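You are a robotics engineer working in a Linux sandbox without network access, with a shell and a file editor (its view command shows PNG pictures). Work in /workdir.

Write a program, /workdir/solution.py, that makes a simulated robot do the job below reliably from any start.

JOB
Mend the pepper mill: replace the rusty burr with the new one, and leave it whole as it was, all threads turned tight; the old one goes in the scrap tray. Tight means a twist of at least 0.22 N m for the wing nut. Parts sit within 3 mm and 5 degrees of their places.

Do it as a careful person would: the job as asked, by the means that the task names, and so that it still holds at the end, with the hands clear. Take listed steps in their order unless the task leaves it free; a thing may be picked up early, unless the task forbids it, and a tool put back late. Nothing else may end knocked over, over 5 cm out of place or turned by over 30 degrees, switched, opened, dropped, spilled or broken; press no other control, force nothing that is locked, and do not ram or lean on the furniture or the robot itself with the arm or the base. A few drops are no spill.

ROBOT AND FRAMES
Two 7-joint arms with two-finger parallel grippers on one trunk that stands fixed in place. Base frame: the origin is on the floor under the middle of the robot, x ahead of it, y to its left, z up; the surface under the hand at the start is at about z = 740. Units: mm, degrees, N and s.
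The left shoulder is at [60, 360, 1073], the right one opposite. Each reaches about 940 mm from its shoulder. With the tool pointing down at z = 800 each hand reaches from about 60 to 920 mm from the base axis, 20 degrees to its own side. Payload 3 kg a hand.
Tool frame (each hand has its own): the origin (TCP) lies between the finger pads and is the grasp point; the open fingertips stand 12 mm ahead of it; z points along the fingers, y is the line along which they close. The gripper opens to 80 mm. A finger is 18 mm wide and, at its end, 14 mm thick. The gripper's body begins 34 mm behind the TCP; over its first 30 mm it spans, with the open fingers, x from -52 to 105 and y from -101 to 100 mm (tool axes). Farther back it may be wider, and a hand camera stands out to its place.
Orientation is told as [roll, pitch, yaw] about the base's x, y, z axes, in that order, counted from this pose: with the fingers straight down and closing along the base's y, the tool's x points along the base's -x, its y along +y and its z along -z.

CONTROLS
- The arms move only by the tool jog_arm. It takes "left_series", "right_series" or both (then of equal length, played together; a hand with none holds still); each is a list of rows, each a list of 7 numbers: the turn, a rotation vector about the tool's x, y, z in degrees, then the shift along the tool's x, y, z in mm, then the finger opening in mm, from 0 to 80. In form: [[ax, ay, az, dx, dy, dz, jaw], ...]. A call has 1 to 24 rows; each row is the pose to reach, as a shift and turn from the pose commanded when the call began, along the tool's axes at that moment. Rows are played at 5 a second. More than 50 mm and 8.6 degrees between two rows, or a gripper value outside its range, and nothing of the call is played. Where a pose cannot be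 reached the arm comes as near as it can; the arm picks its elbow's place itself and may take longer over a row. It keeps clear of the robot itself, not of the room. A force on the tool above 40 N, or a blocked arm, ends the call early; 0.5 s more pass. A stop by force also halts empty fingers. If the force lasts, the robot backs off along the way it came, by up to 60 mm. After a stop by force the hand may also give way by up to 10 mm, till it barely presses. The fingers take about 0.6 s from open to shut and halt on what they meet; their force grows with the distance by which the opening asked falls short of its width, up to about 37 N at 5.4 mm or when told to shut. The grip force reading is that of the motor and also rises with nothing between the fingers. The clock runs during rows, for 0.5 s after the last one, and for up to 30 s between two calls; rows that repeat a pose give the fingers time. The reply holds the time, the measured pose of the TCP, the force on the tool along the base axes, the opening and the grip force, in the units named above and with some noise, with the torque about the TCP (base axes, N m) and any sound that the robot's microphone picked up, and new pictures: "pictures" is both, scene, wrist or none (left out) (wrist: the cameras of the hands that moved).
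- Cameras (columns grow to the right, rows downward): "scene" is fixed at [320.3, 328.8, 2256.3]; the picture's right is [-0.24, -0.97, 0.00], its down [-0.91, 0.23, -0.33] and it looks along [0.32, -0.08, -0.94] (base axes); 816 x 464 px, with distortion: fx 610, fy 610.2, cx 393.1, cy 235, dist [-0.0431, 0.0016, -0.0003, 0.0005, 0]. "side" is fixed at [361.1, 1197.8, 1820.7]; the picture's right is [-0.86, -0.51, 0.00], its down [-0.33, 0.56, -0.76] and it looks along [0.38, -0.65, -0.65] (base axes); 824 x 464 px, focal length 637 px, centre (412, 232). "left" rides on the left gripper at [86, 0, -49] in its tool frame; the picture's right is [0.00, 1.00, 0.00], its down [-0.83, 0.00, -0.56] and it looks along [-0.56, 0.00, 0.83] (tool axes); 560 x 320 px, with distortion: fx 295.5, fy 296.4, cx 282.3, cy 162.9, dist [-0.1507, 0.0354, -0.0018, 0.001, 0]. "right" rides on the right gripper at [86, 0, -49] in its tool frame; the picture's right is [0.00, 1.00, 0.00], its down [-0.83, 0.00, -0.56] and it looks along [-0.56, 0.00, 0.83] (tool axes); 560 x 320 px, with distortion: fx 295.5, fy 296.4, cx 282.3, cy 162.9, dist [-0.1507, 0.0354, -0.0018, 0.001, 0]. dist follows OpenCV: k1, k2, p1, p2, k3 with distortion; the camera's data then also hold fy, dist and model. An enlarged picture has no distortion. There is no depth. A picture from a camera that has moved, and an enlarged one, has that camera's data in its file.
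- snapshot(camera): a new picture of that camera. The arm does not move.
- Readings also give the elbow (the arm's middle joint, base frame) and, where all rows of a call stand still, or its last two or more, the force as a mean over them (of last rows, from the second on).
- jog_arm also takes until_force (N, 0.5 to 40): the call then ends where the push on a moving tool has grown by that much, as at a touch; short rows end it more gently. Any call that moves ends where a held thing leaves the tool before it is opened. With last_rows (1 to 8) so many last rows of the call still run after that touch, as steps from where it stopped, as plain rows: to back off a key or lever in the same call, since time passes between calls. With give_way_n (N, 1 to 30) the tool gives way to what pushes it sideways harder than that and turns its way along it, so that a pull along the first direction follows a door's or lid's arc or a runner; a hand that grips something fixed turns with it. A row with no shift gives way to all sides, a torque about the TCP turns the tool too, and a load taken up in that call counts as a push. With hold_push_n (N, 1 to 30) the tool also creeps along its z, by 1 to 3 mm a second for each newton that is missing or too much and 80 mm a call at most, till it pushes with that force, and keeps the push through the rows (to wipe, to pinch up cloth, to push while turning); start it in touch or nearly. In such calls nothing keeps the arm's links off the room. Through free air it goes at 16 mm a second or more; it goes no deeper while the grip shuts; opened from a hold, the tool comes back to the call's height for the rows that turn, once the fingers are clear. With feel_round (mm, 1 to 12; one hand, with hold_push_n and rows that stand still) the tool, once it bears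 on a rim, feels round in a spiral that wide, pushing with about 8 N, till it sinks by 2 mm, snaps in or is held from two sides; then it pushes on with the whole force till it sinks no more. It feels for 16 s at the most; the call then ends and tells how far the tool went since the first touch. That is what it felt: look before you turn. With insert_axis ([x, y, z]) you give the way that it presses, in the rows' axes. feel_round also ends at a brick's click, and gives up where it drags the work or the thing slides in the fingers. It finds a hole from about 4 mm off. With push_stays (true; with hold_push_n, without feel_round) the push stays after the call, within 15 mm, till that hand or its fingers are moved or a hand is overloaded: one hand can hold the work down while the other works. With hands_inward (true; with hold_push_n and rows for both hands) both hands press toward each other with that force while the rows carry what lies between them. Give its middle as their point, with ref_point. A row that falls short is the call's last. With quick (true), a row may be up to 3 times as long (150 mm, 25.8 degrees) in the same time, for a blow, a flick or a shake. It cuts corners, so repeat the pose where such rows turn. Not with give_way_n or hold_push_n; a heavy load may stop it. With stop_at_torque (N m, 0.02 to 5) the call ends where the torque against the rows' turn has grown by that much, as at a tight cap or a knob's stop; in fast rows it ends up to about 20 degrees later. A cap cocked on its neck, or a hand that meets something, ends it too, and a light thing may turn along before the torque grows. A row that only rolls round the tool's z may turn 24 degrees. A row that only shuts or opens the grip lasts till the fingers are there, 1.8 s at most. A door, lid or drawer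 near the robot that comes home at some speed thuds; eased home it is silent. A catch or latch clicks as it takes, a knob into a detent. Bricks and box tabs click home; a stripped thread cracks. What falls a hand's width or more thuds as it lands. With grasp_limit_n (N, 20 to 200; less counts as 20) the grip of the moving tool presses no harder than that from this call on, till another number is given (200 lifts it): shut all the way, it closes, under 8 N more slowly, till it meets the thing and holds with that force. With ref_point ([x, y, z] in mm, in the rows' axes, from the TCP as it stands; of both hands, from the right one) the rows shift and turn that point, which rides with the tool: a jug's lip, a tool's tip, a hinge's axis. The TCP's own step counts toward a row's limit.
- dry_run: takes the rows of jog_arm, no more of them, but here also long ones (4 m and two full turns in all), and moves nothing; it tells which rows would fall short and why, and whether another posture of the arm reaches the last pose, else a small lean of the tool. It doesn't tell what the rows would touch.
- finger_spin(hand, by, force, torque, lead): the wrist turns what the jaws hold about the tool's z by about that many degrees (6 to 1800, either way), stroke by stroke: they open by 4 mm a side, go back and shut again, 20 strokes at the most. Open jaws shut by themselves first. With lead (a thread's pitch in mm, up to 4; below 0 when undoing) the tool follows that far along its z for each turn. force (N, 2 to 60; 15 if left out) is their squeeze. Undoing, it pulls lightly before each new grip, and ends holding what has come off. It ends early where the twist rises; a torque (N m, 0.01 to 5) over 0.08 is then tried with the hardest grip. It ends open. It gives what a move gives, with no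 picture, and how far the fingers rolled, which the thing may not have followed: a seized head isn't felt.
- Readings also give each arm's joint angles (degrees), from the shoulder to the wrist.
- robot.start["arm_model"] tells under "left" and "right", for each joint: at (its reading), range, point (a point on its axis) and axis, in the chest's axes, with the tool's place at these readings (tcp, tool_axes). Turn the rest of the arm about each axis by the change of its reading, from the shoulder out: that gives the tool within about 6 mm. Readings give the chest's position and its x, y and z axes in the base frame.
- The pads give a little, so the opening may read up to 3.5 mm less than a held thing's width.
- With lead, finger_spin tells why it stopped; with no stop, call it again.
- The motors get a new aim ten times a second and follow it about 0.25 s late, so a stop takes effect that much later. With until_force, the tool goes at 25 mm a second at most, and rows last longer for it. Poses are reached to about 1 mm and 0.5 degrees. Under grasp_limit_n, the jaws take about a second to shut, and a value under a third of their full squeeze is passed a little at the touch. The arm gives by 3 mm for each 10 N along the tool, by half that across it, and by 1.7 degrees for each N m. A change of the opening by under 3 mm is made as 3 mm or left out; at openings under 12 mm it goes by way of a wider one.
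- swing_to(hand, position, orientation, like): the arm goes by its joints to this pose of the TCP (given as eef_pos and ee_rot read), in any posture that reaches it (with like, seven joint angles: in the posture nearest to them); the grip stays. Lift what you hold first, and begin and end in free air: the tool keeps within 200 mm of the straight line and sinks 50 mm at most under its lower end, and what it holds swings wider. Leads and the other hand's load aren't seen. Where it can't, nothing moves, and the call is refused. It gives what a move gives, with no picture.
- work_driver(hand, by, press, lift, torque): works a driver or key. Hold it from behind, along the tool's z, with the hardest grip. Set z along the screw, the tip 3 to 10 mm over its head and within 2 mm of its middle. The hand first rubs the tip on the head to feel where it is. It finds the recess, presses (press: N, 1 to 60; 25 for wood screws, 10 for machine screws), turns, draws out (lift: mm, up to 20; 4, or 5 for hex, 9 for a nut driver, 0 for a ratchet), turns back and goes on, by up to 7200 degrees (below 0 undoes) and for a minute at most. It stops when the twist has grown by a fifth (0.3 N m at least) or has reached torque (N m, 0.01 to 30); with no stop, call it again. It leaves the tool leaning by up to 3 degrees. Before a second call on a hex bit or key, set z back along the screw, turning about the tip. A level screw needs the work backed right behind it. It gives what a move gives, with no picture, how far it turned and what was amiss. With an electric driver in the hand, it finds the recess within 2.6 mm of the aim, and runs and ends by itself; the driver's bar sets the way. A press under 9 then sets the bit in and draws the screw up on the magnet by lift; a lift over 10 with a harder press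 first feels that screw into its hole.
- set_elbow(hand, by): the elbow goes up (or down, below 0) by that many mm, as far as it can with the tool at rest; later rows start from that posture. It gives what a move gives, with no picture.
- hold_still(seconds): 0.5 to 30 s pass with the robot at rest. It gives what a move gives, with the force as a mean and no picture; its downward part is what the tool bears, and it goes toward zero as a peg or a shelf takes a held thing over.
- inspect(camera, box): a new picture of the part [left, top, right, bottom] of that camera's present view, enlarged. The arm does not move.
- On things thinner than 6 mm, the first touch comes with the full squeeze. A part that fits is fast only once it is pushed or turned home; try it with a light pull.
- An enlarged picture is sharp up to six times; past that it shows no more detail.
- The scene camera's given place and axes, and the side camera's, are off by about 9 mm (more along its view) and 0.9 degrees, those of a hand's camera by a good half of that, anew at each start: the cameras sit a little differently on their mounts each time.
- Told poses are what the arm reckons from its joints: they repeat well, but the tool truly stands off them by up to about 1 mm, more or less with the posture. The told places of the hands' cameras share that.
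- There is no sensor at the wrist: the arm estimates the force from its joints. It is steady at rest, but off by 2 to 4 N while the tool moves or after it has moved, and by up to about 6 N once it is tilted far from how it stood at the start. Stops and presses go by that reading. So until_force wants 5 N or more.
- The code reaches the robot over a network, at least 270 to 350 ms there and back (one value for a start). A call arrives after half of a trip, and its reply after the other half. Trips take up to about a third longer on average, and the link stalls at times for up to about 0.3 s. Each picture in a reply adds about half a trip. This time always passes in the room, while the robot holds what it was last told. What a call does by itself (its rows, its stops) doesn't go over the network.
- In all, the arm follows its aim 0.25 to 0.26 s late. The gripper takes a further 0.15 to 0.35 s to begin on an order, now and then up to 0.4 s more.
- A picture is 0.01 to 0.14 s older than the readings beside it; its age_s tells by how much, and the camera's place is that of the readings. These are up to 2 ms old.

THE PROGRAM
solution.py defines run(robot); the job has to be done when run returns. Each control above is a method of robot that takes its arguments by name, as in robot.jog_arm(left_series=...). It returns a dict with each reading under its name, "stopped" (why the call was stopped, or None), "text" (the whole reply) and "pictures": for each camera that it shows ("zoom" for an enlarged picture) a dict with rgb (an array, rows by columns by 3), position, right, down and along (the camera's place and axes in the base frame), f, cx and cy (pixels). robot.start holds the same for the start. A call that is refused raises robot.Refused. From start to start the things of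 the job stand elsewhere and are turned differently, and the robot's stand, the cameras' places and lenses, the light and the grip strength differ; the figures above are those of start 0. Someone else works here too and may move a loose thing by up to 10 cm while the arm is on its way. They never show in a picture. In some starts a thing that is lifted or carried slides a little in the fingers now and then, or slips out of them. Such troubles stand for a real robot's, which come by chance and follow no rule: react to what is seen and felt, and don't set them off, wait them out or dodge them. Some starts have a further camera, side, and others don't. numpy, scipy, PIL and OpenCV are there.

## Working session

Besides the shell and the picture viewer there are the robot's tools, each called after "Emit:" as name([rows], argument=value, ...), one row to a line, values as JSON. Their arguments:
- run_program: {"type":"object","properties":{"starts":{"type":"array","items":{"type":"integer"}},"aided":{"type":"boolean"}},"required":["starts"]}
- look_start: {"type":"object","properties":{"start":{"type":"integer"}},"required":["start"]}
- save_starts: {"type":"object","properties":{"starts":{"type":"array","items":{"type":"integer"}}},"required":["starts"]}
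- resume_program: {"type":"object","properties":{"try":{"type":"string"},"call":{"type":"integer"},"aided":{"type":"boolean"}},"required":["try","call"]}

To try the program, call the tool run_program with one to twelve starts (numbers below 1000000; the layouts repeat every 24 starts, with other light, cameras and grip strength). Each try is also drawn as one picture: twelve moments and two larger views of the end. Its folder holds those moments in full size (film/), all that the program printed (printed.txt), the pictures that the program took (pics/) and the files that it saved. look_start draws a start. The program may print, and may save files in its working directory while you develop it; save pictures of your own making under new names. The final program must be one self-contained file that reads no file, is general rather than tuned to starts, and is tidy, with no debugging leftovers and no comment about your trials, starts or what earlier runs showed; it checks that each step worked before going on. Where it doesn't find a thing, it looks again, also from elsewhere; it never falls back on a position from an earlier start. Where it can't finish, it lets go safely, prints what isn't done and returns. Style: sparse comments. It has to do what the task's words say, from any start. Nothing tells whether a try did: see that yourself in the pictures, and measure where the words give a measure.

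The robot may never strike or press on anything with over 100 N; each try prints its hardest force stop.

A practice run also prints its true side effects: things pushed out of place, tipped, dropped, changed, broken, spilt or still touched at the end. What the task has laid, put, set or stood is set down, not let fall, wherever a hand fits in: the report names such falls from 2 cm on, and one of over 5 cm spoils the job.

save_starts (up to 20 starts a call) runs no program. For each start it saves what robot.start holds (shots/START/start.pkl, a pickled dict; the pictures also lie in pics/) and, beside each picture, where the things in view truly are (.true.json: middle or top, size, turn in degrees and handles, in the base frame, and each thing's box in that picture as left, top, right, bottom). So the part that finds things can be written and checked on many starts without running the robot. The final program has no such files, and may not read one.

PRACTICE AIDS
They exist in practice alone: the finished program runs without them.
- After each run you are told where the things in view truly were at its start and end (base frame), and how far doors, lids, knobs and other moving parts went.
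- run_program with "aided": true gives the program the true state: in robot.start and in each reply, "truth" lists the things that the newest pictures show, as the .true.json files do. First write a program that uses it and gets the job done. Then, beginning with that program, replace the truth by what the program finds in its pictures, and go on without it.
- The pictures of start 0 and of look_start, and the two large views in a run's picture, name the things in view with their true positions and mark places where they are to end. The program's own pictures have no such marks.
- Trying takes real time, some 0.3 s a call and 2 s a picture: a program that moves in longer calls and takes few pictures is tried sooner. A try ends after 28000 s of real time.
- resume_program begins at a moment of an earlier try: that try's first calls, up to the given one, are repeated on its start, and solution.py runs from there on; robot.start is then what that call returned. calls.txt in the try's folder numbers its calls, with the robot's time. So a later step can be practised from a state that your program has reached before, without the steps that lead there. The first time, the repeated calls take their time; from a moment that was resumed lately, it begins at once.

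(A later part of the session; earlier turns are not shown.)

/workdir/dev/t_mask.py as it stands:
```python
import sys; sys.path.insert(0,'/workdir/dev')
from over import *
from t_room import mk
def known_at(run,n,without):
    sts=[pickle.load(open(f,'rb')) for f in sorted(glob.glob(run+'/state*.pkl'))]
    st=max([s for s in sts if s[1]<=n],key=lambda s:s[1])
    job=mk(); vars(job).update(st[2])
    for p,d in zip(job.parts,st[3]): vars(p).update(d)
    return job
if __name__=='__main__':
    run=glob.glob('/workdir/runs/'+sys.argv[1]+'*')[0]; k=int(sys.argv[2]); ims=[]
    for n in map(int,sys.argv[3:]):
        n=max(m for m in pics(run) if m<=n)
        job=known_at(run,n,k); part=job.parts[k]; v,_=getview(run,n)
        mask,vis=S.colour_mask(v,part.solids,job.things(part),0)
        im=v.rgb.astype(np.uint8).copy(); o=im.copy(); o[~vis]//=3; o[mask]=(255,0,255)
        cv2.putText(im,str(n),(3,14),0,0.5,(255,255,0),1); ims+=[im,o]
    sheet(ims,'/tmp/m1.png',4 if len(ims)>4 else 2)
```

```bash
cd /workdir && sed -n 431,870p dev/src/40_job*
```

```text
        """See how the part sits in the fingers, and tell whether it has swung round in them."""
        arm, before = part.arm, part.now
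        view, pivot = arm.look(), frame(arm.at, yaw_of(arm.pose))
        solids, slack = part.solids, IN_HAND
        if part is self.burr:
            solids, slack = solids[1:2], (0.2, 0.2, 4, 0, 6 * (tilt_of(part.pose) > 20), 0)
        pose, share = fit(solids, before, [view], slack, 7, pivot)
        if share < 0.5:
            mask = colour_mask(view, part.solids, self.things(part), 0)
            swings = [arm.pose @ frame(slide * UP, pitch=pitch) @ part.hold for pitch in range(-90, 91, 6) for slide in (0, 6)]
            for swing in sorted(swings, key=lambda swing: -overlap(view, part.solids, swing, *mask))[:3]:
                other, other_share = fit(solids, swing, [view], slack, 7, pivot)
                if other_share > max(share + 0.15, 0.5):
                    pose, share = other, other_share
        note("hold " + part.name, inverse(arm.pose) @ pose, share, inverse(pivot) @ pose, inverse(pivot) @ before)  #DEV
        if share > 0.35:
            part.hold = inverse(arm.pose) @ pose
        return tilt_of(inverse(before) @ part.now) > 8

    def lift(self, part):
        mounted = part.mounted
        if mounted and part in self.nuts:
            self.unscrew(part)
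        part.arm.shift((part.rise if mounted else 25) * UP, pace=8)

    def carry(self, part, pose, above):
        """Bring the held part over a pose."""
        goal = pose @ inverse(part.hold)
        hang = max(goal[2, 3] - lowest(part.solids, pose), part.arm.at[2] - lowest(part.solids, part.now))
        part.arm.go(raised(goal, above), height=self.table + (180 if part.stance else 205) + hang)

    def release(self, part):
        arm, part.pose, part.arm = part.arm, part.now, None
        arm.set_jaw(min(max(part.opening, arm.gap + 14), 80))
        arm.shift(25 * UP, pace=8)
        arm.go(arm.drawn_in(arm.pose @ frame(-35 * UP)))

    def free_place(self, arm, part, beside, turn, grip, pitch):
        """A pose on bare table near a spot beside the mill, with room for the hand at a turn from its bearing."""
        wish, known, corners = self.mill[:3, 3] + (*beside, 0), self.things(part), corners_of(part.solids)
        spots = [spot for spot in wish + lattice((-240, 240), (-240, 240), (0, 0), 20)
                 if all(480 < apart(spot, hand.shoulder) < 725 for hand in (arm, self.owner(part)))]
        for stand in ((0, 15, 430), (-60, 15, 480), (60, 15, 480)):
            view = self.view_of(arm, wish, *stand)
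            bare = likeness(cv2.medianBlur(view.rgb, 5), view.table)["table"] > 0.4
            for spot in sorted(spots, key=lambda spot: apart(spot, wish)):
                pose = tool_at((0, 0, 0), arm.bearing(spot) + turn * arm.sign, pitch) @ inverse(grip)
                low, high = apply(pose, corners).min(axis=0), apply(pose, corners).max(axis=0)
                offset = spot - np.append((low + high)[:2] / 2, low[2])
                pose, ground = frame(offset) @ pose, offset + lattice(*zip(low[:2] - 25, high[:2] + 25), (low[2], low[2]), 6)
                pixels = view.project(ground)
                if (view.shows(pixels).all() and bare[tuple(pixels.astype(int).T[::-1])].mean() > 0.97
                        and clearance(ground + 5 * UP, known) > 10 and arm.reaches(pose @ grip)
                        and clearance(apply(pose @ grip, hand_points(part.opening)), known) > 15):
                    note("place for " + part.name, pose)  #DEV
                    return pose
        raise Trouble(f"there is no room for the {part.name}")

    def usual_place(self, part):
        grip = part.grips[0] if part.arm is None else inverse(part.hold)
        if part is self.burr:
            return frame(self.block[:3, 3] + 5 * UP, self.left.bearing(self.block[:3, 3]) - yaw_of(grip @ tool_at((0, 0, 0), 0)))
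        return self.free_place(self.owner(part), part, part.beside, part.turn, grip, self.left.angles(grip)[1] + part.stance)

    def set_down(self, part, pose):
        arm = part.arm
        goal = pose @ inverse(part.hold)
        self.carry(part, pose, 40)
        for _ in range(3):
            swung = self.check_hold(part)
            better = pose @ inverse(part.hold)
            if not swung or self.room(arm, part, raised(better, 3), arm.gap) > 0:
                goal = better
            if not swung:
                break
            goal = raised(goal, self.table - lowest(part.solids, goal @ part.hold))
            arm.go(raised(goal, 40))
        arm.go(raised(goal, 20))
        height = arm.lower(raised(goal, -8)) - 8
        note("set down " + part.name, height)  #DEV
        if height > 12:
            raise Blocked(f"something lies where the {part.name} was to go")
        self.release(part)
        if tilt_of(part.pose) < 10:
            part.pose = frame((*part.pose[:2, 3], pose[2, 3]), yaw_of(part.pose))

    def handle(self, part, deliver, settled=lambda part: False):
        """Take a part and deliver it, beginning anew wherever it slips away or does not get there."""
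        for _ in range(8):
            try:
                if part.arm is None:
                    self.take(part)
                if deliver(part):
                    return
            except Slipped:
                arm, part.pose, part.arm = part.arm, part.now, None
                note("SLIPPED " + part.name, part.pose)  #DEV
                arm.set_jaw(part.opening)
                self.search(part)
                if settled(part):
                    return
            except Blocked as trouble:
                note("BLOCKED " + part.name, trouble)  #DEV
                for arm in (self.left, self.right):
                    if arm.at[2] < self.table + 220:
                        with suppress(Slipped):
                            arm.shift(30 * UP, pace=8)
        raise Trouble(f"the {part.name} does not get to its place")

    def park(self, part):
        place = self.usual_place(part)

        def lay_aside(part):
            self.lift(part)
            pose, _, room = self.best_grip(part.arm, part, place, [inverse(part.hold)])
            self.set_down(part, pose if room > 0 else self.usual_place(part))
            return True

        self.handle(part, lay_aside, self.on_table)

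    def take_off(self, part):
        """Park a part of the mill. If it falls where the other parts bar the way, it is left for later."""
        if part.mounted:
            part.done = False
            try:
                self.park(part)
            except OutOfReach:
                note("LEFT FOR LATER " + part.name)  #DEV
                if part.mounted:
                    raise

    def empty_hopper(self):
        """Tip the hopper out over bare table."""
        def pour(part):
            self.lift(part)
            self.carry(part, place, 110)
            upright, pivot = part.arm.pose, frame(part.arm.at, yaw_of(place))
            tips = [pivot @ frame(roll=-angle) @ inverse(pivot) @ upright for angle in (40, 80, 120, 80, 40)]
            stopped = part.arm.move(upright, via=tips)
            note("POURED", stopped, part.arm.pose)  #DEV
            self.set_down(part, part.pose)
            return True

        place = self.free_place(self.left, self.hopper, (-90, 270), -25, self.hopper.grips[0], -45)
        self.left.unwind()
        self.handle(self.hopper, pour, self.on_table)
        return place

    def clear_base(self):
        """Fetch whatever has fallen onto the mill or into the hopper."""
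        for part in self.covers:
            if not self.on_table(part):
                with suppress(OutOfReach):
                    self.search(part)
                if part in self.nuts and (part.lost or self.in_hopper(part, part.pose)):
                    part.pose, part.lost = self.empty_hopper(), True
            if not self.on_table(part):
                self.park(part)

    def insert(self, part, home):
        """Lower the held part into place, trying round about wherever it bears too early."""
        arm, slack = part.arm, 10.5 if part in self.nuts else 3.5
        tries = [(offset, 0) for offset in RINGS]
        if part is self.crank:
            sense = 1 if arm.angles(arm.pose)[2] < arm.bearing(arm.at) - 45 else -1
            tries = [(offset, sense * twist) for offset, twist in zip(RINGS[:1] * 5 + RINGS[:7] * 2 + RINGS, cycle(TWISTS))]
        centre, level, count = home, np.inf, 0
        while count < len(tries):
            offset, twist = tries[count]
            aim = frame(offset) @ centre
            goal = aim @ frame(yaw=twist) @ inverse(part.hold)
            if level < np.inf:
                arm.shift(4 * UP)
            arm.settle(raised(goal, min(level + 4.5, part.rise)))
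            height = arm.lower(raised(goal, -4)) - 4
            if slack < height < level - 4:
                self.check_hold(part)
                height = part.now[2, 3] - home[2, 3]
            note("insert " + part.name, height, offset, twist)  #DEV
            if height < slack:
                if part is self.crank:
                    for turn in (-twist - HEX_PLAY, 2 * HEX_PLAY, -HEX_PLAY):
                        arm.shift(0.2 * UP, turn, spin=5)
                return True
            if height < level - 1.2:
                centre, level, count = aim, height, 0
            count += 1
        return False

    def mount(self, part):
        arm = part.arm
        self.lift(part)
        for _ in range(3):
            home, _, room = self.best_grip(arm, part, part.home, [inverse(part.hold)])
            if part in self.nuts:
                home, room = frame(home[:3, 3], arm.bearing(home[:3, 3]) + 100), 0
            note("mount " + part.name, home, room)  #DEV
            if room < -3:
                break
            self.carry(part, home, part.rise + 3)
            if not self.check_hold(part):
                break
        if room < -3 or not self.insert(part, home):
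            arm.shift(part.rise * UP, pace=8)
            self.set_down(part, self.usual_place(part))
            return False
        if part in self.nuts:
            self.screw(part)
        self.release(part)
        return self.seated(part, home)

    def seated(self, part, home):
        """See whether a part that has just been let go sits in its place."""
        views = []
        for stands in (ROUND_ABOUT[2:0:-1], ROUND_ABOUT[::3]):
            views += [self.view_of(self.left, apply(self.mill, 145 * UP), *stand) for stand in stands]
            if part in (self.crank, *self.nuts):
                pose, share = self.pointing(part, views)
            else:
                pose, share = fit(part.solids, home, views, (1, 1, 3, 2, 2, 3), reach=5, others=self.things(part))
            note("seated " + part.name, pose, share, inverse(home) @ pose)  #DEV
            askew = part is self.crank and abs(yaw_of(inverse(home) @ pose)) > 4
            placed = apart(pose[:3, 3], home[:3, 3]) < 3 and -7 < pose[2, 3] - home[2, 3] < 3
            if share > 0.35 and placed and tilt_of(pose) < 5 and not askew:
                part.pose = frame(home[:3, 3], yaw_of(pose))
                return True
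        if share > 0.5:
            part.pose = pose
        else:
            self.search(part)
        return False

    def put_on(self, part):
        if not part.done:
            self.handle(part, self.mount)
            part.done = True

    # ------------------------------------------------------------ threads

    def wind_back(self, nut, turn, rise=0.0):
        """Let go of the nut and turn the hand half round."""
        self.left.width = None
        self.left.play([[0, 0, 0, 0, 0, -rise, 0], [0, 0, 0, 0, 0, -rise, nut.opening]]
                       + [[0, 0, -turn * k / 8, 0, 0, -rise, nut.opening] for k in range(1, 9)])

    def stroke(self, turn, after=(), **options):
        """Grip the nut and turn it along its thread."""
        arm = self.left
        rows = [[0, 0, -turn * k / 8, 0, 0, -LEAD * turn * k / 8, 0] for k in range(9)]
        stopped = arm.play(rows + [np.add(rows[-1], (0, 0, 0, 0, 0, -rise, 0)) for rise in after], **options)
        if not 11 < arm.gap < 24:
            raise Slipped("the wing nut is not in the fingers")
        return stopped

    def unscrew(self, nut):
        arm = self.left
        turn = np.clip(arm.bearing(arm.at) + 100 - arm.angles(arm.pose)[2], 0, 188)
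        for stroke in range(24):
            level = arm.at[2] + LEAD * turn
            self.stroke(turn, after=(4.5, 4.5))
            note("undo", stroke, arm.at[2] - level, arm.at, arm.gap)  #DEV
            if arm.at[2] - level > 2.8:
                arm.width, self.strokes = arm.gap, max(self.strokes, stroke)
                return
            turn = 180
            sink = 0.6 * (stroke < 4)
            self.wind_back(nut, -turn, -4.5 - sink)
            nut.hold = frame(-sink * UP) @ nut.hold
        raise Trouble("the wing nut does not come off")

    def screw(self, nut):
        """Run a nut that lies on its stud down the thread, and tighten it."""
        arm = self.left
        arm.set_jaw(nut.opening)
        arm.settle(tool_at(nut.home[:3, 3] + 23 * UP, arm.angles(arm.pose)[2]))
        arm.set_jaw(0)
        arm.shift(-UP)
        for stroke in range(self.strokes - 2):
            stopped = self.stroke(-180, stop_at_torque=0.7)
            note("do", stroke, arm.at, arm.angles(arm.pose), arm.gap, arm.read("wrist_torque"), stopped)  #DEV
            if stopped:
                break
            self.wind_back(nut, 180)
        self.tighten(nut)

    def tighten(self, nut):
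        arm = self.left
        end = arm.bearing(arm.at) - 80
        for _ in range(30):
            if arm.angles(arm.pose)[2] < end + 10:
                self.wind_back(nut, 180)
            if not arm.clasp(11, 24):
                raise Slipped("the wing nut is not in the fingers")
            stopped = None
            while not stopped and arm.angles(arm.pose)[2] > end + 5:
                turn = max(end - arm.angles(arm.pose)[2], -92)
                stopped = arm.shift(LEAD * turn * UP, turn, spin=4, stop_at_torque=0.55)
            note("do slowly", arm.at, arm.angles(arm.pose), arm.gap, arm.read("wrist_torque"), stopped)  #DEV
            if stopped and self.resists(nut):
                return
        raise Trouble("the wing nut does not get tight")

    def resists(self, nut):
        """Twist the nut on by small steps, let go and tell whether it was tight."""
        arm = self.left
        for _ in range(8):
            arm.shift((0, 0, 0), -3, rest=2)
            twist = arm.read("wrist_torque")[2]
            note("twist", twist, arm.gap, arm.angles(arm.pose))  #DEV
            if twist > 0.95:
                break
        arm.set_jaw(nut.opening)
        note("tight", twist, arm.read("wrist_torque")[2])  #DEV
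        return twist - arm.read("wrist_torque")[2] > 0.65

    def retighten(self):
        """One nut rocks the bridge a little under the other, so both are tried once more."""
        arm = self.left
        for nut in self.nuts[::-1]:
            place = nut.home[:3, 3]
            tool = tool_at(place + 16 * UP, nearest(yaw_of(nut.pose), arm.bearing(place) + 20, 180))
            arm.go(raised(tool, 30), nut.opening, height=place[2] + 68)
            arm.lower(tool, force=9)
            arm.settle(tool)
            self.tighten(nut)
            arm.shift(30 * UP, pace=10)

    # ------------------------------------------------------------ steps

    def in_tray(self, part):
        points = apply(inverse(self.tray) @ part.pose, corners_of(part.solids))
        return np.all(np.abs(points).max(axis=0) < (92, 62, 48))

    def lay_in_tray(self, part):
        arm = self.right
        self.lift(part)
        if arm.angles(arm.pose)[1] < -20:
            arm.go(arm.drawn_in(raised(arm.pose, 1000 - arm.at[2])))
            arm.go(tool_at((self.tray[0, 3] - 50, self.tray[1, 3], 1000), 0, -20))
        for _ in range(4):
            along = nearest(yaw_of(self.tray), 170, 180)
            goal = tool_at(self.tray[:3, 3] - 3 * unit(along) + 23 * UP, along, 33)
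            arm.go(frame(60 * unit(along)) @ raised(goal, 170), height=930)
            tray, share = fit(TRAY, self.tray, [arm.look()], (6, 6, 0, 0, 0, 5), reach=10, others=self.things(TRAY_WALLS))
            note("tray again", tray, share)  #DEV
            if share > 0.4:
                break
            arm.go(arm.drawn_in(frame(110 * unit(along - 90)) @ raised(arm.pose, 90)))
            tray = self.tray_in(arm.look())
            self.tray = self.tray if tray is None else tray
        else:
            raise Trouble("the scrap tray is not to be found")
        goal, self.tray = tray @ inverse(self.tray) @ goal, tray
        arm.go(raised(goal, 60))
        arm.go(raised(goal, 30))
        height = arm.lower(raised(goal, -12))
        note("tray touch", height - 12)  #DEV
        self.release(part)
        if not self.sighted(part, arm.look()):
            self.search(part)
        return self.in_tray(part)

    def scrap(self):
        """Lay the rusty burr in the tray. Should it fall in, it is laid down anew if a hand can get at it."""
        if not self.rusty.done:
            try:
                self.handle(self.rusty, self.lay_in_tray)
            except OutOfReach:
                if self.rusty.lost or not self.in_tray(self.rusty):
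                    raise
            self.rusty.done = True

    def steps(self):
        near, far = self.nuts
        return [("take off the crank", self.take_off, self.crank),
                ("take off the first wing nut", self.take_off, near),
                ("take off the second wing nut", self.take_off, far),
                ("take off the bridge", self.take_off, self.bridge),
                ("take off the hopper", self.take_off, self.hopper),
                ("clear the base", self.clear_base),
                ("lay the rusty burr in the tray", self.scrap),
                ("put in the new burr", self.put_on, self.burr),
                ("put on the hopper", self.put_on, self.hopper),
                ("put on the bridge", self.put_on, self.bridge),
                ("screw on the first wing nut", self.put_on, far),
                ("screw on the second wing nut", self.put_on, near),
                ("tighten both wing nuts fully", self.retighten),
                ("put on the crank", self.put_on, self.crank)]

    def mend(self):
        """Work through the steps. A part that has fallen into the mill is got out by taking the mill apart again."""
        self.to_do = [("find the mill, the tray and the new burr", self.survey)] + self.steps()
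        self.to_do = self.to_do[resume(self):]  #DEV
        spare_rounds = 2
        while self.to_do:
            checkpoint(self, 15 - len(self.to_do), self.to_do[0][0])  #DEV
            _, action, *parts = self.to_do[0]
            try:
                action(*parts)
                self.to_do.pop(0)
            except OutOfReach as trouble:
                note("OUT OF REACH", trouble)  #DEV
                if not spare_rounds or not parts or self.on_table(parts[0]) or apart(parts[0].spot, self.mill[:3, 3]) > 200:
                    raise
                self.to_do, spare_rounds = self.steps(), spare_rounds - 1

    def finish(self):
        """Put down whatever is still held and take the hands away."""
        for part in self.parts:
            if part.arm is not None:
                with suppress(Trouble, self.robot.Refused):
                    if not part.mounted:
                        self.set_down(part, self.usual_place(part))
            if part.arm is not None:
                with suppress(Trouble, self.robot.Refused):
                    part.arm.lower(raised(part.arm.pose, self.table - part.arm.at[2]))
                    self.release(part)
        for arm in (self.left, self.right):
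            with suppress(Trouble, self.robot.Refused):
                self.withdraw(arm)


def run(robot):
    robot = Logged(robot)  #DEV
    job = Job(robot)
    robot.job = job  #DEV
    try:
        job.mend()
        print("The mill is mended.")
    except Exception as trouble:
        print(f"Stopped: {trouble}. Not done: {'; '.join(step[0] for step in job.to_do)}.")
        note("GAVE UP", traceback.format_exc())  #DEV
    job.finish()
    robot.snapshot(camera="scene")  #DEV
```

```bash
cd /workdir && ls runs | tail -30 && cat dev/build.py dev/script.py dev/script.txt dev/brief.py && ls dev
```

```text
033_start6
033_start7
033_start8
034_start1
034_start13
034_start15
034_start17
034_start6
034_start7
034_start8
034_start9
035_start0
035_start10
035_start11
035_start12
035_start2
035_start3
035_start4
035_start5
036_start0
037_start0
037_start10
037_start11
037_start12
037_start17
037_start2
037_start3
037_start4
037_start5
037_start8
"""build.py [final | RUN STEP] [+file.py ...]  (+file: appended dev code)"""
import sys,glob,pickle,re
extra=[a[1:] for a in sys.argv[1:] if a[0]=='+']; args=[a for a in sys.argv[1:] if a[0]!='+']
src=''.join(open(f).read() for f in sorted(glob.glob('/workdir/dev/src/*.py')))
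if args==['final']:
    src=''.join(l for l in src.splitlines(True) if '#DEV' not in l)
else:
    state=None
    if len(args)==2:
        raw=open(glob.glob('/workdir/runs/%s*/state%02d.pkl'%(args[0],int(args[1])))[0],'rb').read()
        print('resume at call',pickle.loads(raw)[1]); state=raw.hex()
    src+=open('/workdir/dev/devlog.py').read()+'\nRESUME=%r\n'%state
    for f in extra: src+='\n'+open('/workdir/dev/'+f).read()
compile(src,'solution.py','exec')
open('/workdir/solution.py','w').write(src); print(len(src.splitlines()),'lines')
# DEV: scripted drops, keyed by the new burr's x: (part index, carry number, x, y, z of the part's origin)
SCRIPT = eval(open("/workdir/dev/script.txt").read())
_carry = Job.carry


def carry(self, part, pose, above):
    if not hasattr(self, "plan"):
        self.plan, self.counts = list(SCRIPT[min(SCRIPT, key=lambda k: apart(k, self.block[:3, 3]))]), {}
    index = self.parts.index(part)
    self.counts[index] = self.counts.get(index, 0) + 1
    for entry in self.plan:
        if entry[:2] == (index, self.counts[index]):
            target = part.now.copy()
            target[:3, 3] = entry[2:5]
            if len(entry) > 5:
                target = frame(entry[2:5], yaw_of(part.arm.pose), entry[5]) @ inverse(frame(part.now[:3, 3], yaw_of(part.arm.pose))) @ part.now
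            _carry(self, part, target, 0)
            note("INJECT " + part.name, part.now)
            side = part.arm.side + "_series"
            self.robot.jog_arm(**{side: [[0, 0, 0, 0, 0, 0, float(part.arm.width + 12)]] * 3})
            part.arm.play([[0, 0, 0, 0, 0, 0, 0]] * 4)
    _carry(self, part, pose, above)


Job.carry = carry
{(716,-80): [(2,1,770,118,905)],
 (637,-27): [(2,2,828,112,905)],
 (681,-22): [(1,2,772,135,915),(6,1,770,100,900)],
 (662,-29): [(2,1,755,70,900),(0,2,810,100,945)],
 (751,-54): [(1,1,700,590,800,60),(4,1,800,200,945)],
 (643,-37): [(1,2,845,185,905),(3,1,790,140,945)],
 (788,-58): [(2,1,712,118,800,50),(5,1,790,130,930)],
 (788,-50): [(6,1,740,-20,900),(4,2,800,150,945)],
 (666,15): [(2,1,690,40,900),(0,1,800,140,945)],
 (700,-9): [(3,2,805,118,945),(2,2,800,52,912)]}
"""brief.py RUN [starts...] : notable log lines, compact"""
import sys,glob,re
for d in sorted(glob.glob('/workdir/runs/%s*'%sys.argv[1])):
    if len(sys.argv)>2 and d.split('start')[-1] not in sys.argv[2:]: continue
    print('##',d.split('/')[-1]); last=None; rep=0
    for l in open(d+'/log.txt'):
        m=re.match(r' *(\d+) +[\d.]+ (INJECT|SLIPPED|examine|rearrange|missed|BLOCKED|LEFT|OUT OF|GAVE|POURED|UNWIND|STOP.*force on|STOP.*block)(.*)',l)
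        if not m: continue
        t=m[2]+m[3]
        if m[2]=='examine':
            g=re.match(r'examine ([a-z ]+) T?\[(\S+) (\S+) (\S+) .*?\] (\S+) (\S+) \[.*\] (\S+) (\S+)',t)
            t='ex %s (%.0f,%.0f,%.0f) c%s s%s t%.0f z%.0f'%(g[1],*map(float,g.groups()[1:4]),g[5],g[6],float(g[7]),float(g[8]))
            if float(g[5])<0.25 and float(g[6])<0.5: rep+=1; continue
        t=re.sub(r'(\d)\.\d+(?=[ \]])',r'\1',t) if m[2]!='examine' else t
        if rep: print('     (%d empty looks)'%rep); rep=0
        print(m[1],t[:135])
    if rep: print('     (%d empty looks)'%rep)
brief.py
build.py
cal0.py
cal1.py
cal2.py
cal3.py
cal4.py
colstat.py
confuse.py
devlog.py
dims.py
ed.py
exp022.py
expA.py
expB.py
fix0.npy
inject.py
lib.py
mont.py
over.py
script.py
script.txt
src
src_v1
src_v2
t_dry.py
t_find.py
t_loc.py
t_mask.py
t_rearr.py
t_room.py
t_sight.py
viz.py
x1.py
x5.py
```

```bash
cd /workdir && cat dev/devlog.py; cat dev/inject.py; cat dev/over.py; cat dev/ed.py; cat dev/t_loc.py
```

```text
# ---------------------------------------------------------------- DEV ONLY
import pickle, json, os, traceback
np.set_printoptions(precision=1, suppress=True, linewidth=220)
LOG = {"n": 0, "t": 0.0, "file": None, "truth": {}}


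def _fmt(x):
    if isinstance(x, np.ndarray) and x.shape == (4, 4):
        flipped = x[2, 2] < 0
        r = Rotation.from_matrix(x[:3, :3] @ (DOWN if flipped else np.eye(3))).as_euler("xyz", degrees=True)
        return "%s[%.1f %.1f %.1f | %.1f %.1f %.1f]" % ("T" if flipped else "", *x[:3, 3], *r)
    if isinstance(x, (float, np.floating)):
        return "%.2f" % x
    return str(x)


def note(tag, *values):
    if LOG["file"] is None:
        LOG["file"] = open("log.txt", "w")
    LOG["file"].write("%4d %6.1f %s %s\n" % (LOG["n"], LOG["t"], tag, " ".join(_fmt(v) for v in values)))
    LOG["file"].flush()
    with open("notes.pkl", "ab") as f:
        pickle.dump((LOG["n"], tag, [str(v) if isinstance(v, Exception) else v for v in values]), f)


class Logged:
    def __init__(self, robot):
        self._r = robot
        self.start, self.Refused = robot.start, robot.Refused

    def __getattr__(self, name):
        def call(**kw):
            out = getattr(self._r, name)(**kw)
            LOG["n"] += 1
            LOG["t"] = out.get("time_s", LOG["t"])
            with open("trace.txt", "a") as f:
                side = "right" if "right_series" in kw or kw.get("camera") == "right" or kw.get("hand") == "right" else "left"
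                f.write("%d %.1f %s %s %s %s F%s T%s gap %s %s J%s\n" % (LOG["n"], LOG["t"], name, side[0], out.get(side + "_eef_pos"), out.get(side + "_ee_rot"),
                        out.get(side + "_contact_force"), out.get(side + "_wrist_torque"), out.get(side + "_finger_gap"), (out.get("stopped") or "")[:110], [round(a) for a in out.get(side + "_joint angles", [])]))
            s = out.get("stopped")
            if s and "as was asked" not in s and "amount asked" not in s:
                note("STOP", s)
            for l in out.get("text", "").splitlines():
                if l.startswith("heard"):
                    note("SOUND", l[:100])
            if out.get("pictures"):
                open("picorder.txt", "a").write("%d\n" % LOG["n"] * len(out["pictures"]))
                for t in out.get("truth", []):
                    key = t["name"]
                    if "top" in t or key == "leaflet":
                        continue
                    line = (tuple(t.get("centre", t.get("top"))), t.get("yaw"), t.get("tilt"), tuple(t.get("foot_top_z", ())))
                    if line not in LOG["truth"].setdefault(key, []):
                        LOG["truth"][key] = LOG["truth"][key][-(2 if key in ("wing nut", "spindle block") else 0) or len(LOG["truth"][key]):] + [line]
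                        note("      truth", key, *line)
            return out
        return call


def checkpoint(job, index, name):
    note("=====", index, name)
    state = {k: v for k, v in vars(job).items() if k in ("mill", "tray", "block", "spare_block", "strokes", "table")}
    parts = [{k: v for k, v in vars(p).items() if k in ("home", "pose", "hold", "lost", "done")} for p in job.parts]
    arms = [{k: v for k, v in vars(a).items() if k in ("fix", "tint", "jaw", "width", "easy_joints", "shoulder")} for a in (job.left, job.right)]
    pickle.dump((index, LOG["n"], state, parts, arms), open("state%02d.pkl" % index, "wb"))


def resume(job):
    if RESUME is None:
        return 0
    index, LOG["n"], state, parts, arms = pickle.loads(bytes.fromhex(RESUME))
    vars(job).update(state)
    for p, d in zip(job.parts, parts):
        vars(p).update(d)
    for a, d in zip((job.left, job.right), arms):
        vars(a).update(d)
    return index
# DEV: let go of carried parts at random, to practise the recovery
import time as _time
INJECT = dict(rate=1 / 70, most=5)
_rng = np.random.default_rng(int(_time.time() * 1000) % 2 ** 31)
_Base = Logged


class Logged(_Base):
    drops = 0

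    def jog_arm(self, **kw):
        plain = _Base.__getattr__(self, "jog_arm")
        side = "left" if "left_series" in kw else "right"
        rows, job = kw[side + "_series"], self.__dict__.get("job")
        held = [p for p in job.parts if p.arm is not None and p.arm.side == side] if job else []
        if (held and held[0].arm.width is not None and len(kw) == 1 and len(rows) >= 3 and all(r[6] == 0 for r in rows)
                and np.linalg.norm(rows[-1][3:6]) > 18 and Logged.drops < INJECT["most"]
                and INJECT.get("only", "") in held[0].name and _rng.random() < INJECT["rate"] * len(rows)):
            k = int(_rng.integers(1, len(rows)))
            Logged.drops += 1
            plain(**{side + "_series": rows[:k]})
            note("INJECT " + held[0].name)
            jaw = float(held[0].arm.width + 8)
            plain(**{side + "_series": [[0, 0, 0, 0, 0, 0, jaw]] * 3})
            return plain(**{side + "_series": [[0, 0, 0, 0, 0, 0, 0]] * 3})
        return plain(**kw)
"""over.py RUN [pattern|numbers...] -> /tmp/m1.png with model outlines"""
import sys,glob,pickle,re; sys.path.insert(0,'/workdir/dev')
from viz import *; S=lib()
def notes(run):
    out=[]
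    with open(run+'/notes.pkl','rb') as f:
        while True:
            try: out.append(pickle.load(f))
            except Exception: return out
def trace(run):
    T={}
    for l in open(run+'/trace.txt'):
        m=re.match(r'(\d+) \S+ \S+ (\w) (\[.*?\]) (\[.*?\]) .* gap (\S+)',l)
        if m: T[int(m[1])]=(eval(m[3]),eval(m[4]),float(m[5]))
    return T
SOL={'crank':S.CRANK,'nut':S.NUT,'bridge':S.BRIDGE,'hopper':S.HOPPER,'rusty':S.burr_solids('rust'),'new burr':S.burr_solids('steel'),'block':S.STOCK,'tray':S.TRAY}
def pics(run):
    ns=[int(x) for x in open(run+'/picorder.txt').read().split()]
    fs=sorted(glob.glob(run+'/pics/*.png'),key=lambda f:int(f.split('/')[-1].split('_')[0]))
    return dict(zip(ns,fs[-len(ns):]))
def getview(run,n):
    st=pickle.load(open(sorted(glob.glob(run+'/state*.pkl'))[-1],'rb'))
    f=pics(run)[n]
    side=f.split('_')[-1][:-4]
    if side not in('left','right'): return S.View(load(f),np.eye(4)),None
    a=st[4][side=='right']; v=S.View(load(f),a['fix'],a['tint'])
    p,r,g=trace(run)[n]; tool=S.tool_at(p,r[2],r[1],r[0]); v.fingers=[(S.fingers(g),tool)]
    return v,tool
if __name__=='__main__':
    run=glob.glob('/workdir/runs/'+sys.argv[1]+'*')[0]; ims=[]; N=notes(run)
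    want=[int(a) for a in sys.argv[2:] if a.isdigit()] or sorted({n for n,t,v in N if re.search(sys.argv[2],t) and n in pics(run)})
    for n in want:
        v,tool=getview(run,n); items=[]
        for k,t,vals in N:
            sol=[SOL[x] for x in SOL if x in t]
            if k==n and sol and 'truth' not in t and not t.startswith(('home','place')) and vals and getattr(vals[0],'shape',0)==(4,4):
                items.append((sol[0],tool@vals[0] if t.startswith('hold') else vals[0]))
        im=draw(S,v,items,1 if len(want)>4 else 1.5); cv2.putText(im,str(n),(3,14),0,0.5,(255,255,0),1); ims.append(im)
    sheet(ims,'/tmp/m1.png',3 if len(want)>4 else 2)
class F:
    def __init__(s,name):
        import glob
        s.p=glob.glob('/workdir/dev/src/%s*.py'%name)[0] if name[0].isdigit() else '/workdir/dev/'+name
        s.s=open(s.p).read()
    def rep(s,a,b):
        assert s.s.count(a)==1,(s.s.count(a),a)
        s.s=s.s.replace(a,b); s.save()
    def between(s,a,b,new):
        i=s.s.index(a); j=s.s.index(b,i+1) if b else len(s.s); s.s=s.s[:i]+new+s.s[j:]; s.save()
    def save(s): open(s.p,'w').write(s.s)
import sys; sys.path.insert(0,'/workdir/dev')
from t_mask import *
def again(run,k,n,spot):
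    run=glob.glob('/workdir/runs/'+run+'*')[0]; P=sorted(pics(run)); ns=[m for m in P if m<=n][-3:]
    job=known_at(run,n,k); part=job.parts[k]
    views=[getview(run,m)[0] for m in ns]; spot=np.array(spot,float)
    hints=[S.raised(part.home,by)@S.frame(yaw=y) for by in (0,7,14) for y in range(0,part.period,10)]
    pose,cover,share=S.locate(part.solids,views,job.things(part),spot,hints*(S.apart(spot,part.home[:3,3])<60))
    print(run[-12:],n,pose[:3,3].round(1),round(S.tilt_of(pose)),round(cover,2),round(share,2))
if __name__=='__main__':
    for d in sorted(glob.glob('/workdir/runs/03[02345]*')):
        for n,t,v in notes(d):
            if t=='examine new burr':
                print('   was',v[0][:3,3].round(1),round(v[4]),round(v[1],2),round(v[2],2),end=' -> ')
                try: again(d.split('/')[-1],6,n,v[3])
                except Exception as e: print('err',e)
```

```bash
cd /workdir && python dev/brief.py 037 0 5 8 | cut -c1-170
```

```text
## 037_start0
130 INJECT wing nut [769 117 905 | -0 -0 77]
132 SLIPPED wing nut [769 118 905 | -0 -0 78]
133 STOP stopped in row 1 (left hand): the force on the tool passed its limit at 48 N (the readings are from after the stop); the commanded
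141 ex wing nut (780,117,838) c0.69 s0.00 t48 z831
141 LEFT FOR LATER wing nut 
172 SLIPPED hopper [800 118 876 | 0 -0 -90]
180 ex hopper (798,120,809) c0.89 s0.92 t0 z809
205 ex wing nut (769,304,769) c0.31 s0.00 t80 z753
208 UNWIND T[679 360 1082 | 0 0 -0] [-46  18  52 100 -16  68  10]
220 SLIPPED hopper [750 409 852 | 0 -0 -21]
229 ex hopper (752,402,767) c0.95 s0.99 t70 z740
240 ex wing nut (690,326,749) c0.62 s0.79 t95 z740
240 rearrange wing nut T[689 325 749 | 84 17 128] left T[678 316 756 | 0 -32 30] 35 52
270 ex wing nut (563,388,741) c0.79 s0.96 t0 z741
332 rearrange hopper [752 401 767 | -39 64 15] left T[818 430 804 | -17 23 45] 4 -45.00
345 SLIPPED hopper [745 422 956 | -15 42 -14]
354 ex hopper (764,537,804) c0.89 s0.98 t180 z740
354 rearrange hopper T[764 537 804 | -0 0 78] left T[763 533 792 | -0 -52 78] 56 60
367 STOP stopped in row 1 (left hand): the arm was blocked (hand on something outside); the commanded pose is now the measured one
367 BLOCKED hopper the left hand was stopped on its way: stopped in row 1 (left hand): the arm was blocked (hand on something outside); the
381 rearrange hopper [611 51 769 | -46 70 33] left T[662 108 798 | -16 29 69] 4 -45.00
385 rearrange hopper [614 52 765 | -33 66 42] left T[668 103 800 | -14 24 67] 4 -45.00
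398 SLIPPED hopper [614 53 980 | -33 66 42]
407 ex hopper (594,34,741) c0.88 s1.00 t0 z741
418 SLIPPED hopper [734 91 944 | 0 -0 -92]
427 ex hopper (648,74,767) c0.94 s0.98 t70 z740
427 rearrange hopper [648 73 767 | -17 69 164] left T[583 112 797 | -6 24 178] 4 -45.00
439 SLIPPED hopper [781 302 781 | 0 -0 -89]
448 ex hopper (706,292,741) c0.89 s0.99 t0 z741
482 SLIPPED bridge [629 249 765 | -0 -0 -91]
491 ex bridge (636,249,741) c0.84 s0.98 t1 z741
600 ex wing nut (628,413,741) c0.77 s0.98 t0 z741
## 037_start5
84 INJECT wing nut [701 589 800 | -0 -60 86]
86 SLIPPED wing nut [701 589 799 | 0 -60 86]
96 ex wing nut (703,596,740) c0.80 s0.96 t0 z740
134 SLIPPED wing nut [639 390 932 | 0 -0 13]
144 ex wing nut (632,394,740) c0.78 s0.96 t0 z740
173 SLIPPED hopper [799 121 856 | -0 0 -89]
181 ex hopper (799,119,809) c0.84 s0.91 t1 z809
191 INJECT hopper [799 200 944 | -0 -0 -85]
193 SLIPPED hopper [799 200 944 | -0 -0 -85]
202 ex hopper (744,265,803) c0.88 s0.98 t180 z739
247 rearrange hopper T[744 265 804 | -0 -0 79] left T[745 269 792 | 0 -52 -110] 56 60
258 SLIPPED hopper T[744 265 931 | 0 -0 78]
267 ex hopper (755,270,804) c0.89 s0.99 t180 z739
267 rearrange hopper T[755 270 804 | -0 0 -162] left T[755 270 792 | 0 -52 -72] 56 60
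282 STOP stopped in row 1 (left hand): the arm was blocked (hand on something outside); the commanded pose is now the measured one
282 BLOCKED hopper the left hand was stopped on its way: stopped in row 1 (left hand): the arm was blocked (hand on something outside); the
291 GAVE UP Traceback (most recent call last):
## 037_start8
43 SLIPPED crank [683 496 944 | 0 -0 21]
53 ex crank (576,447,752) c0.81 s0.94 t73 z740
209 ex rusty burr (885,-183,766) c0.71 s0.92 t97 z744
244 SLIPPED hopper [779 303 947 | 0 -0 -76]
253 ex hopper (603,280,812) c0.86 s0.96 t165 z739
253 rearrange hopper T[602 279 814 | 3 -14 -95] left T[603 272 808 | -1 -56 95] 56 60
266 STOP stopped in row 1 (left hand): the arm was blocked (hand on something outside); the commanded pose is now the measured one
266 BLOCKED hopper the left hand was stopped on its way: stopped in row 1 (left hand): the arm was blocked (hand on something outside); the
275 GAVE UP Traceback (most recent call last):
```

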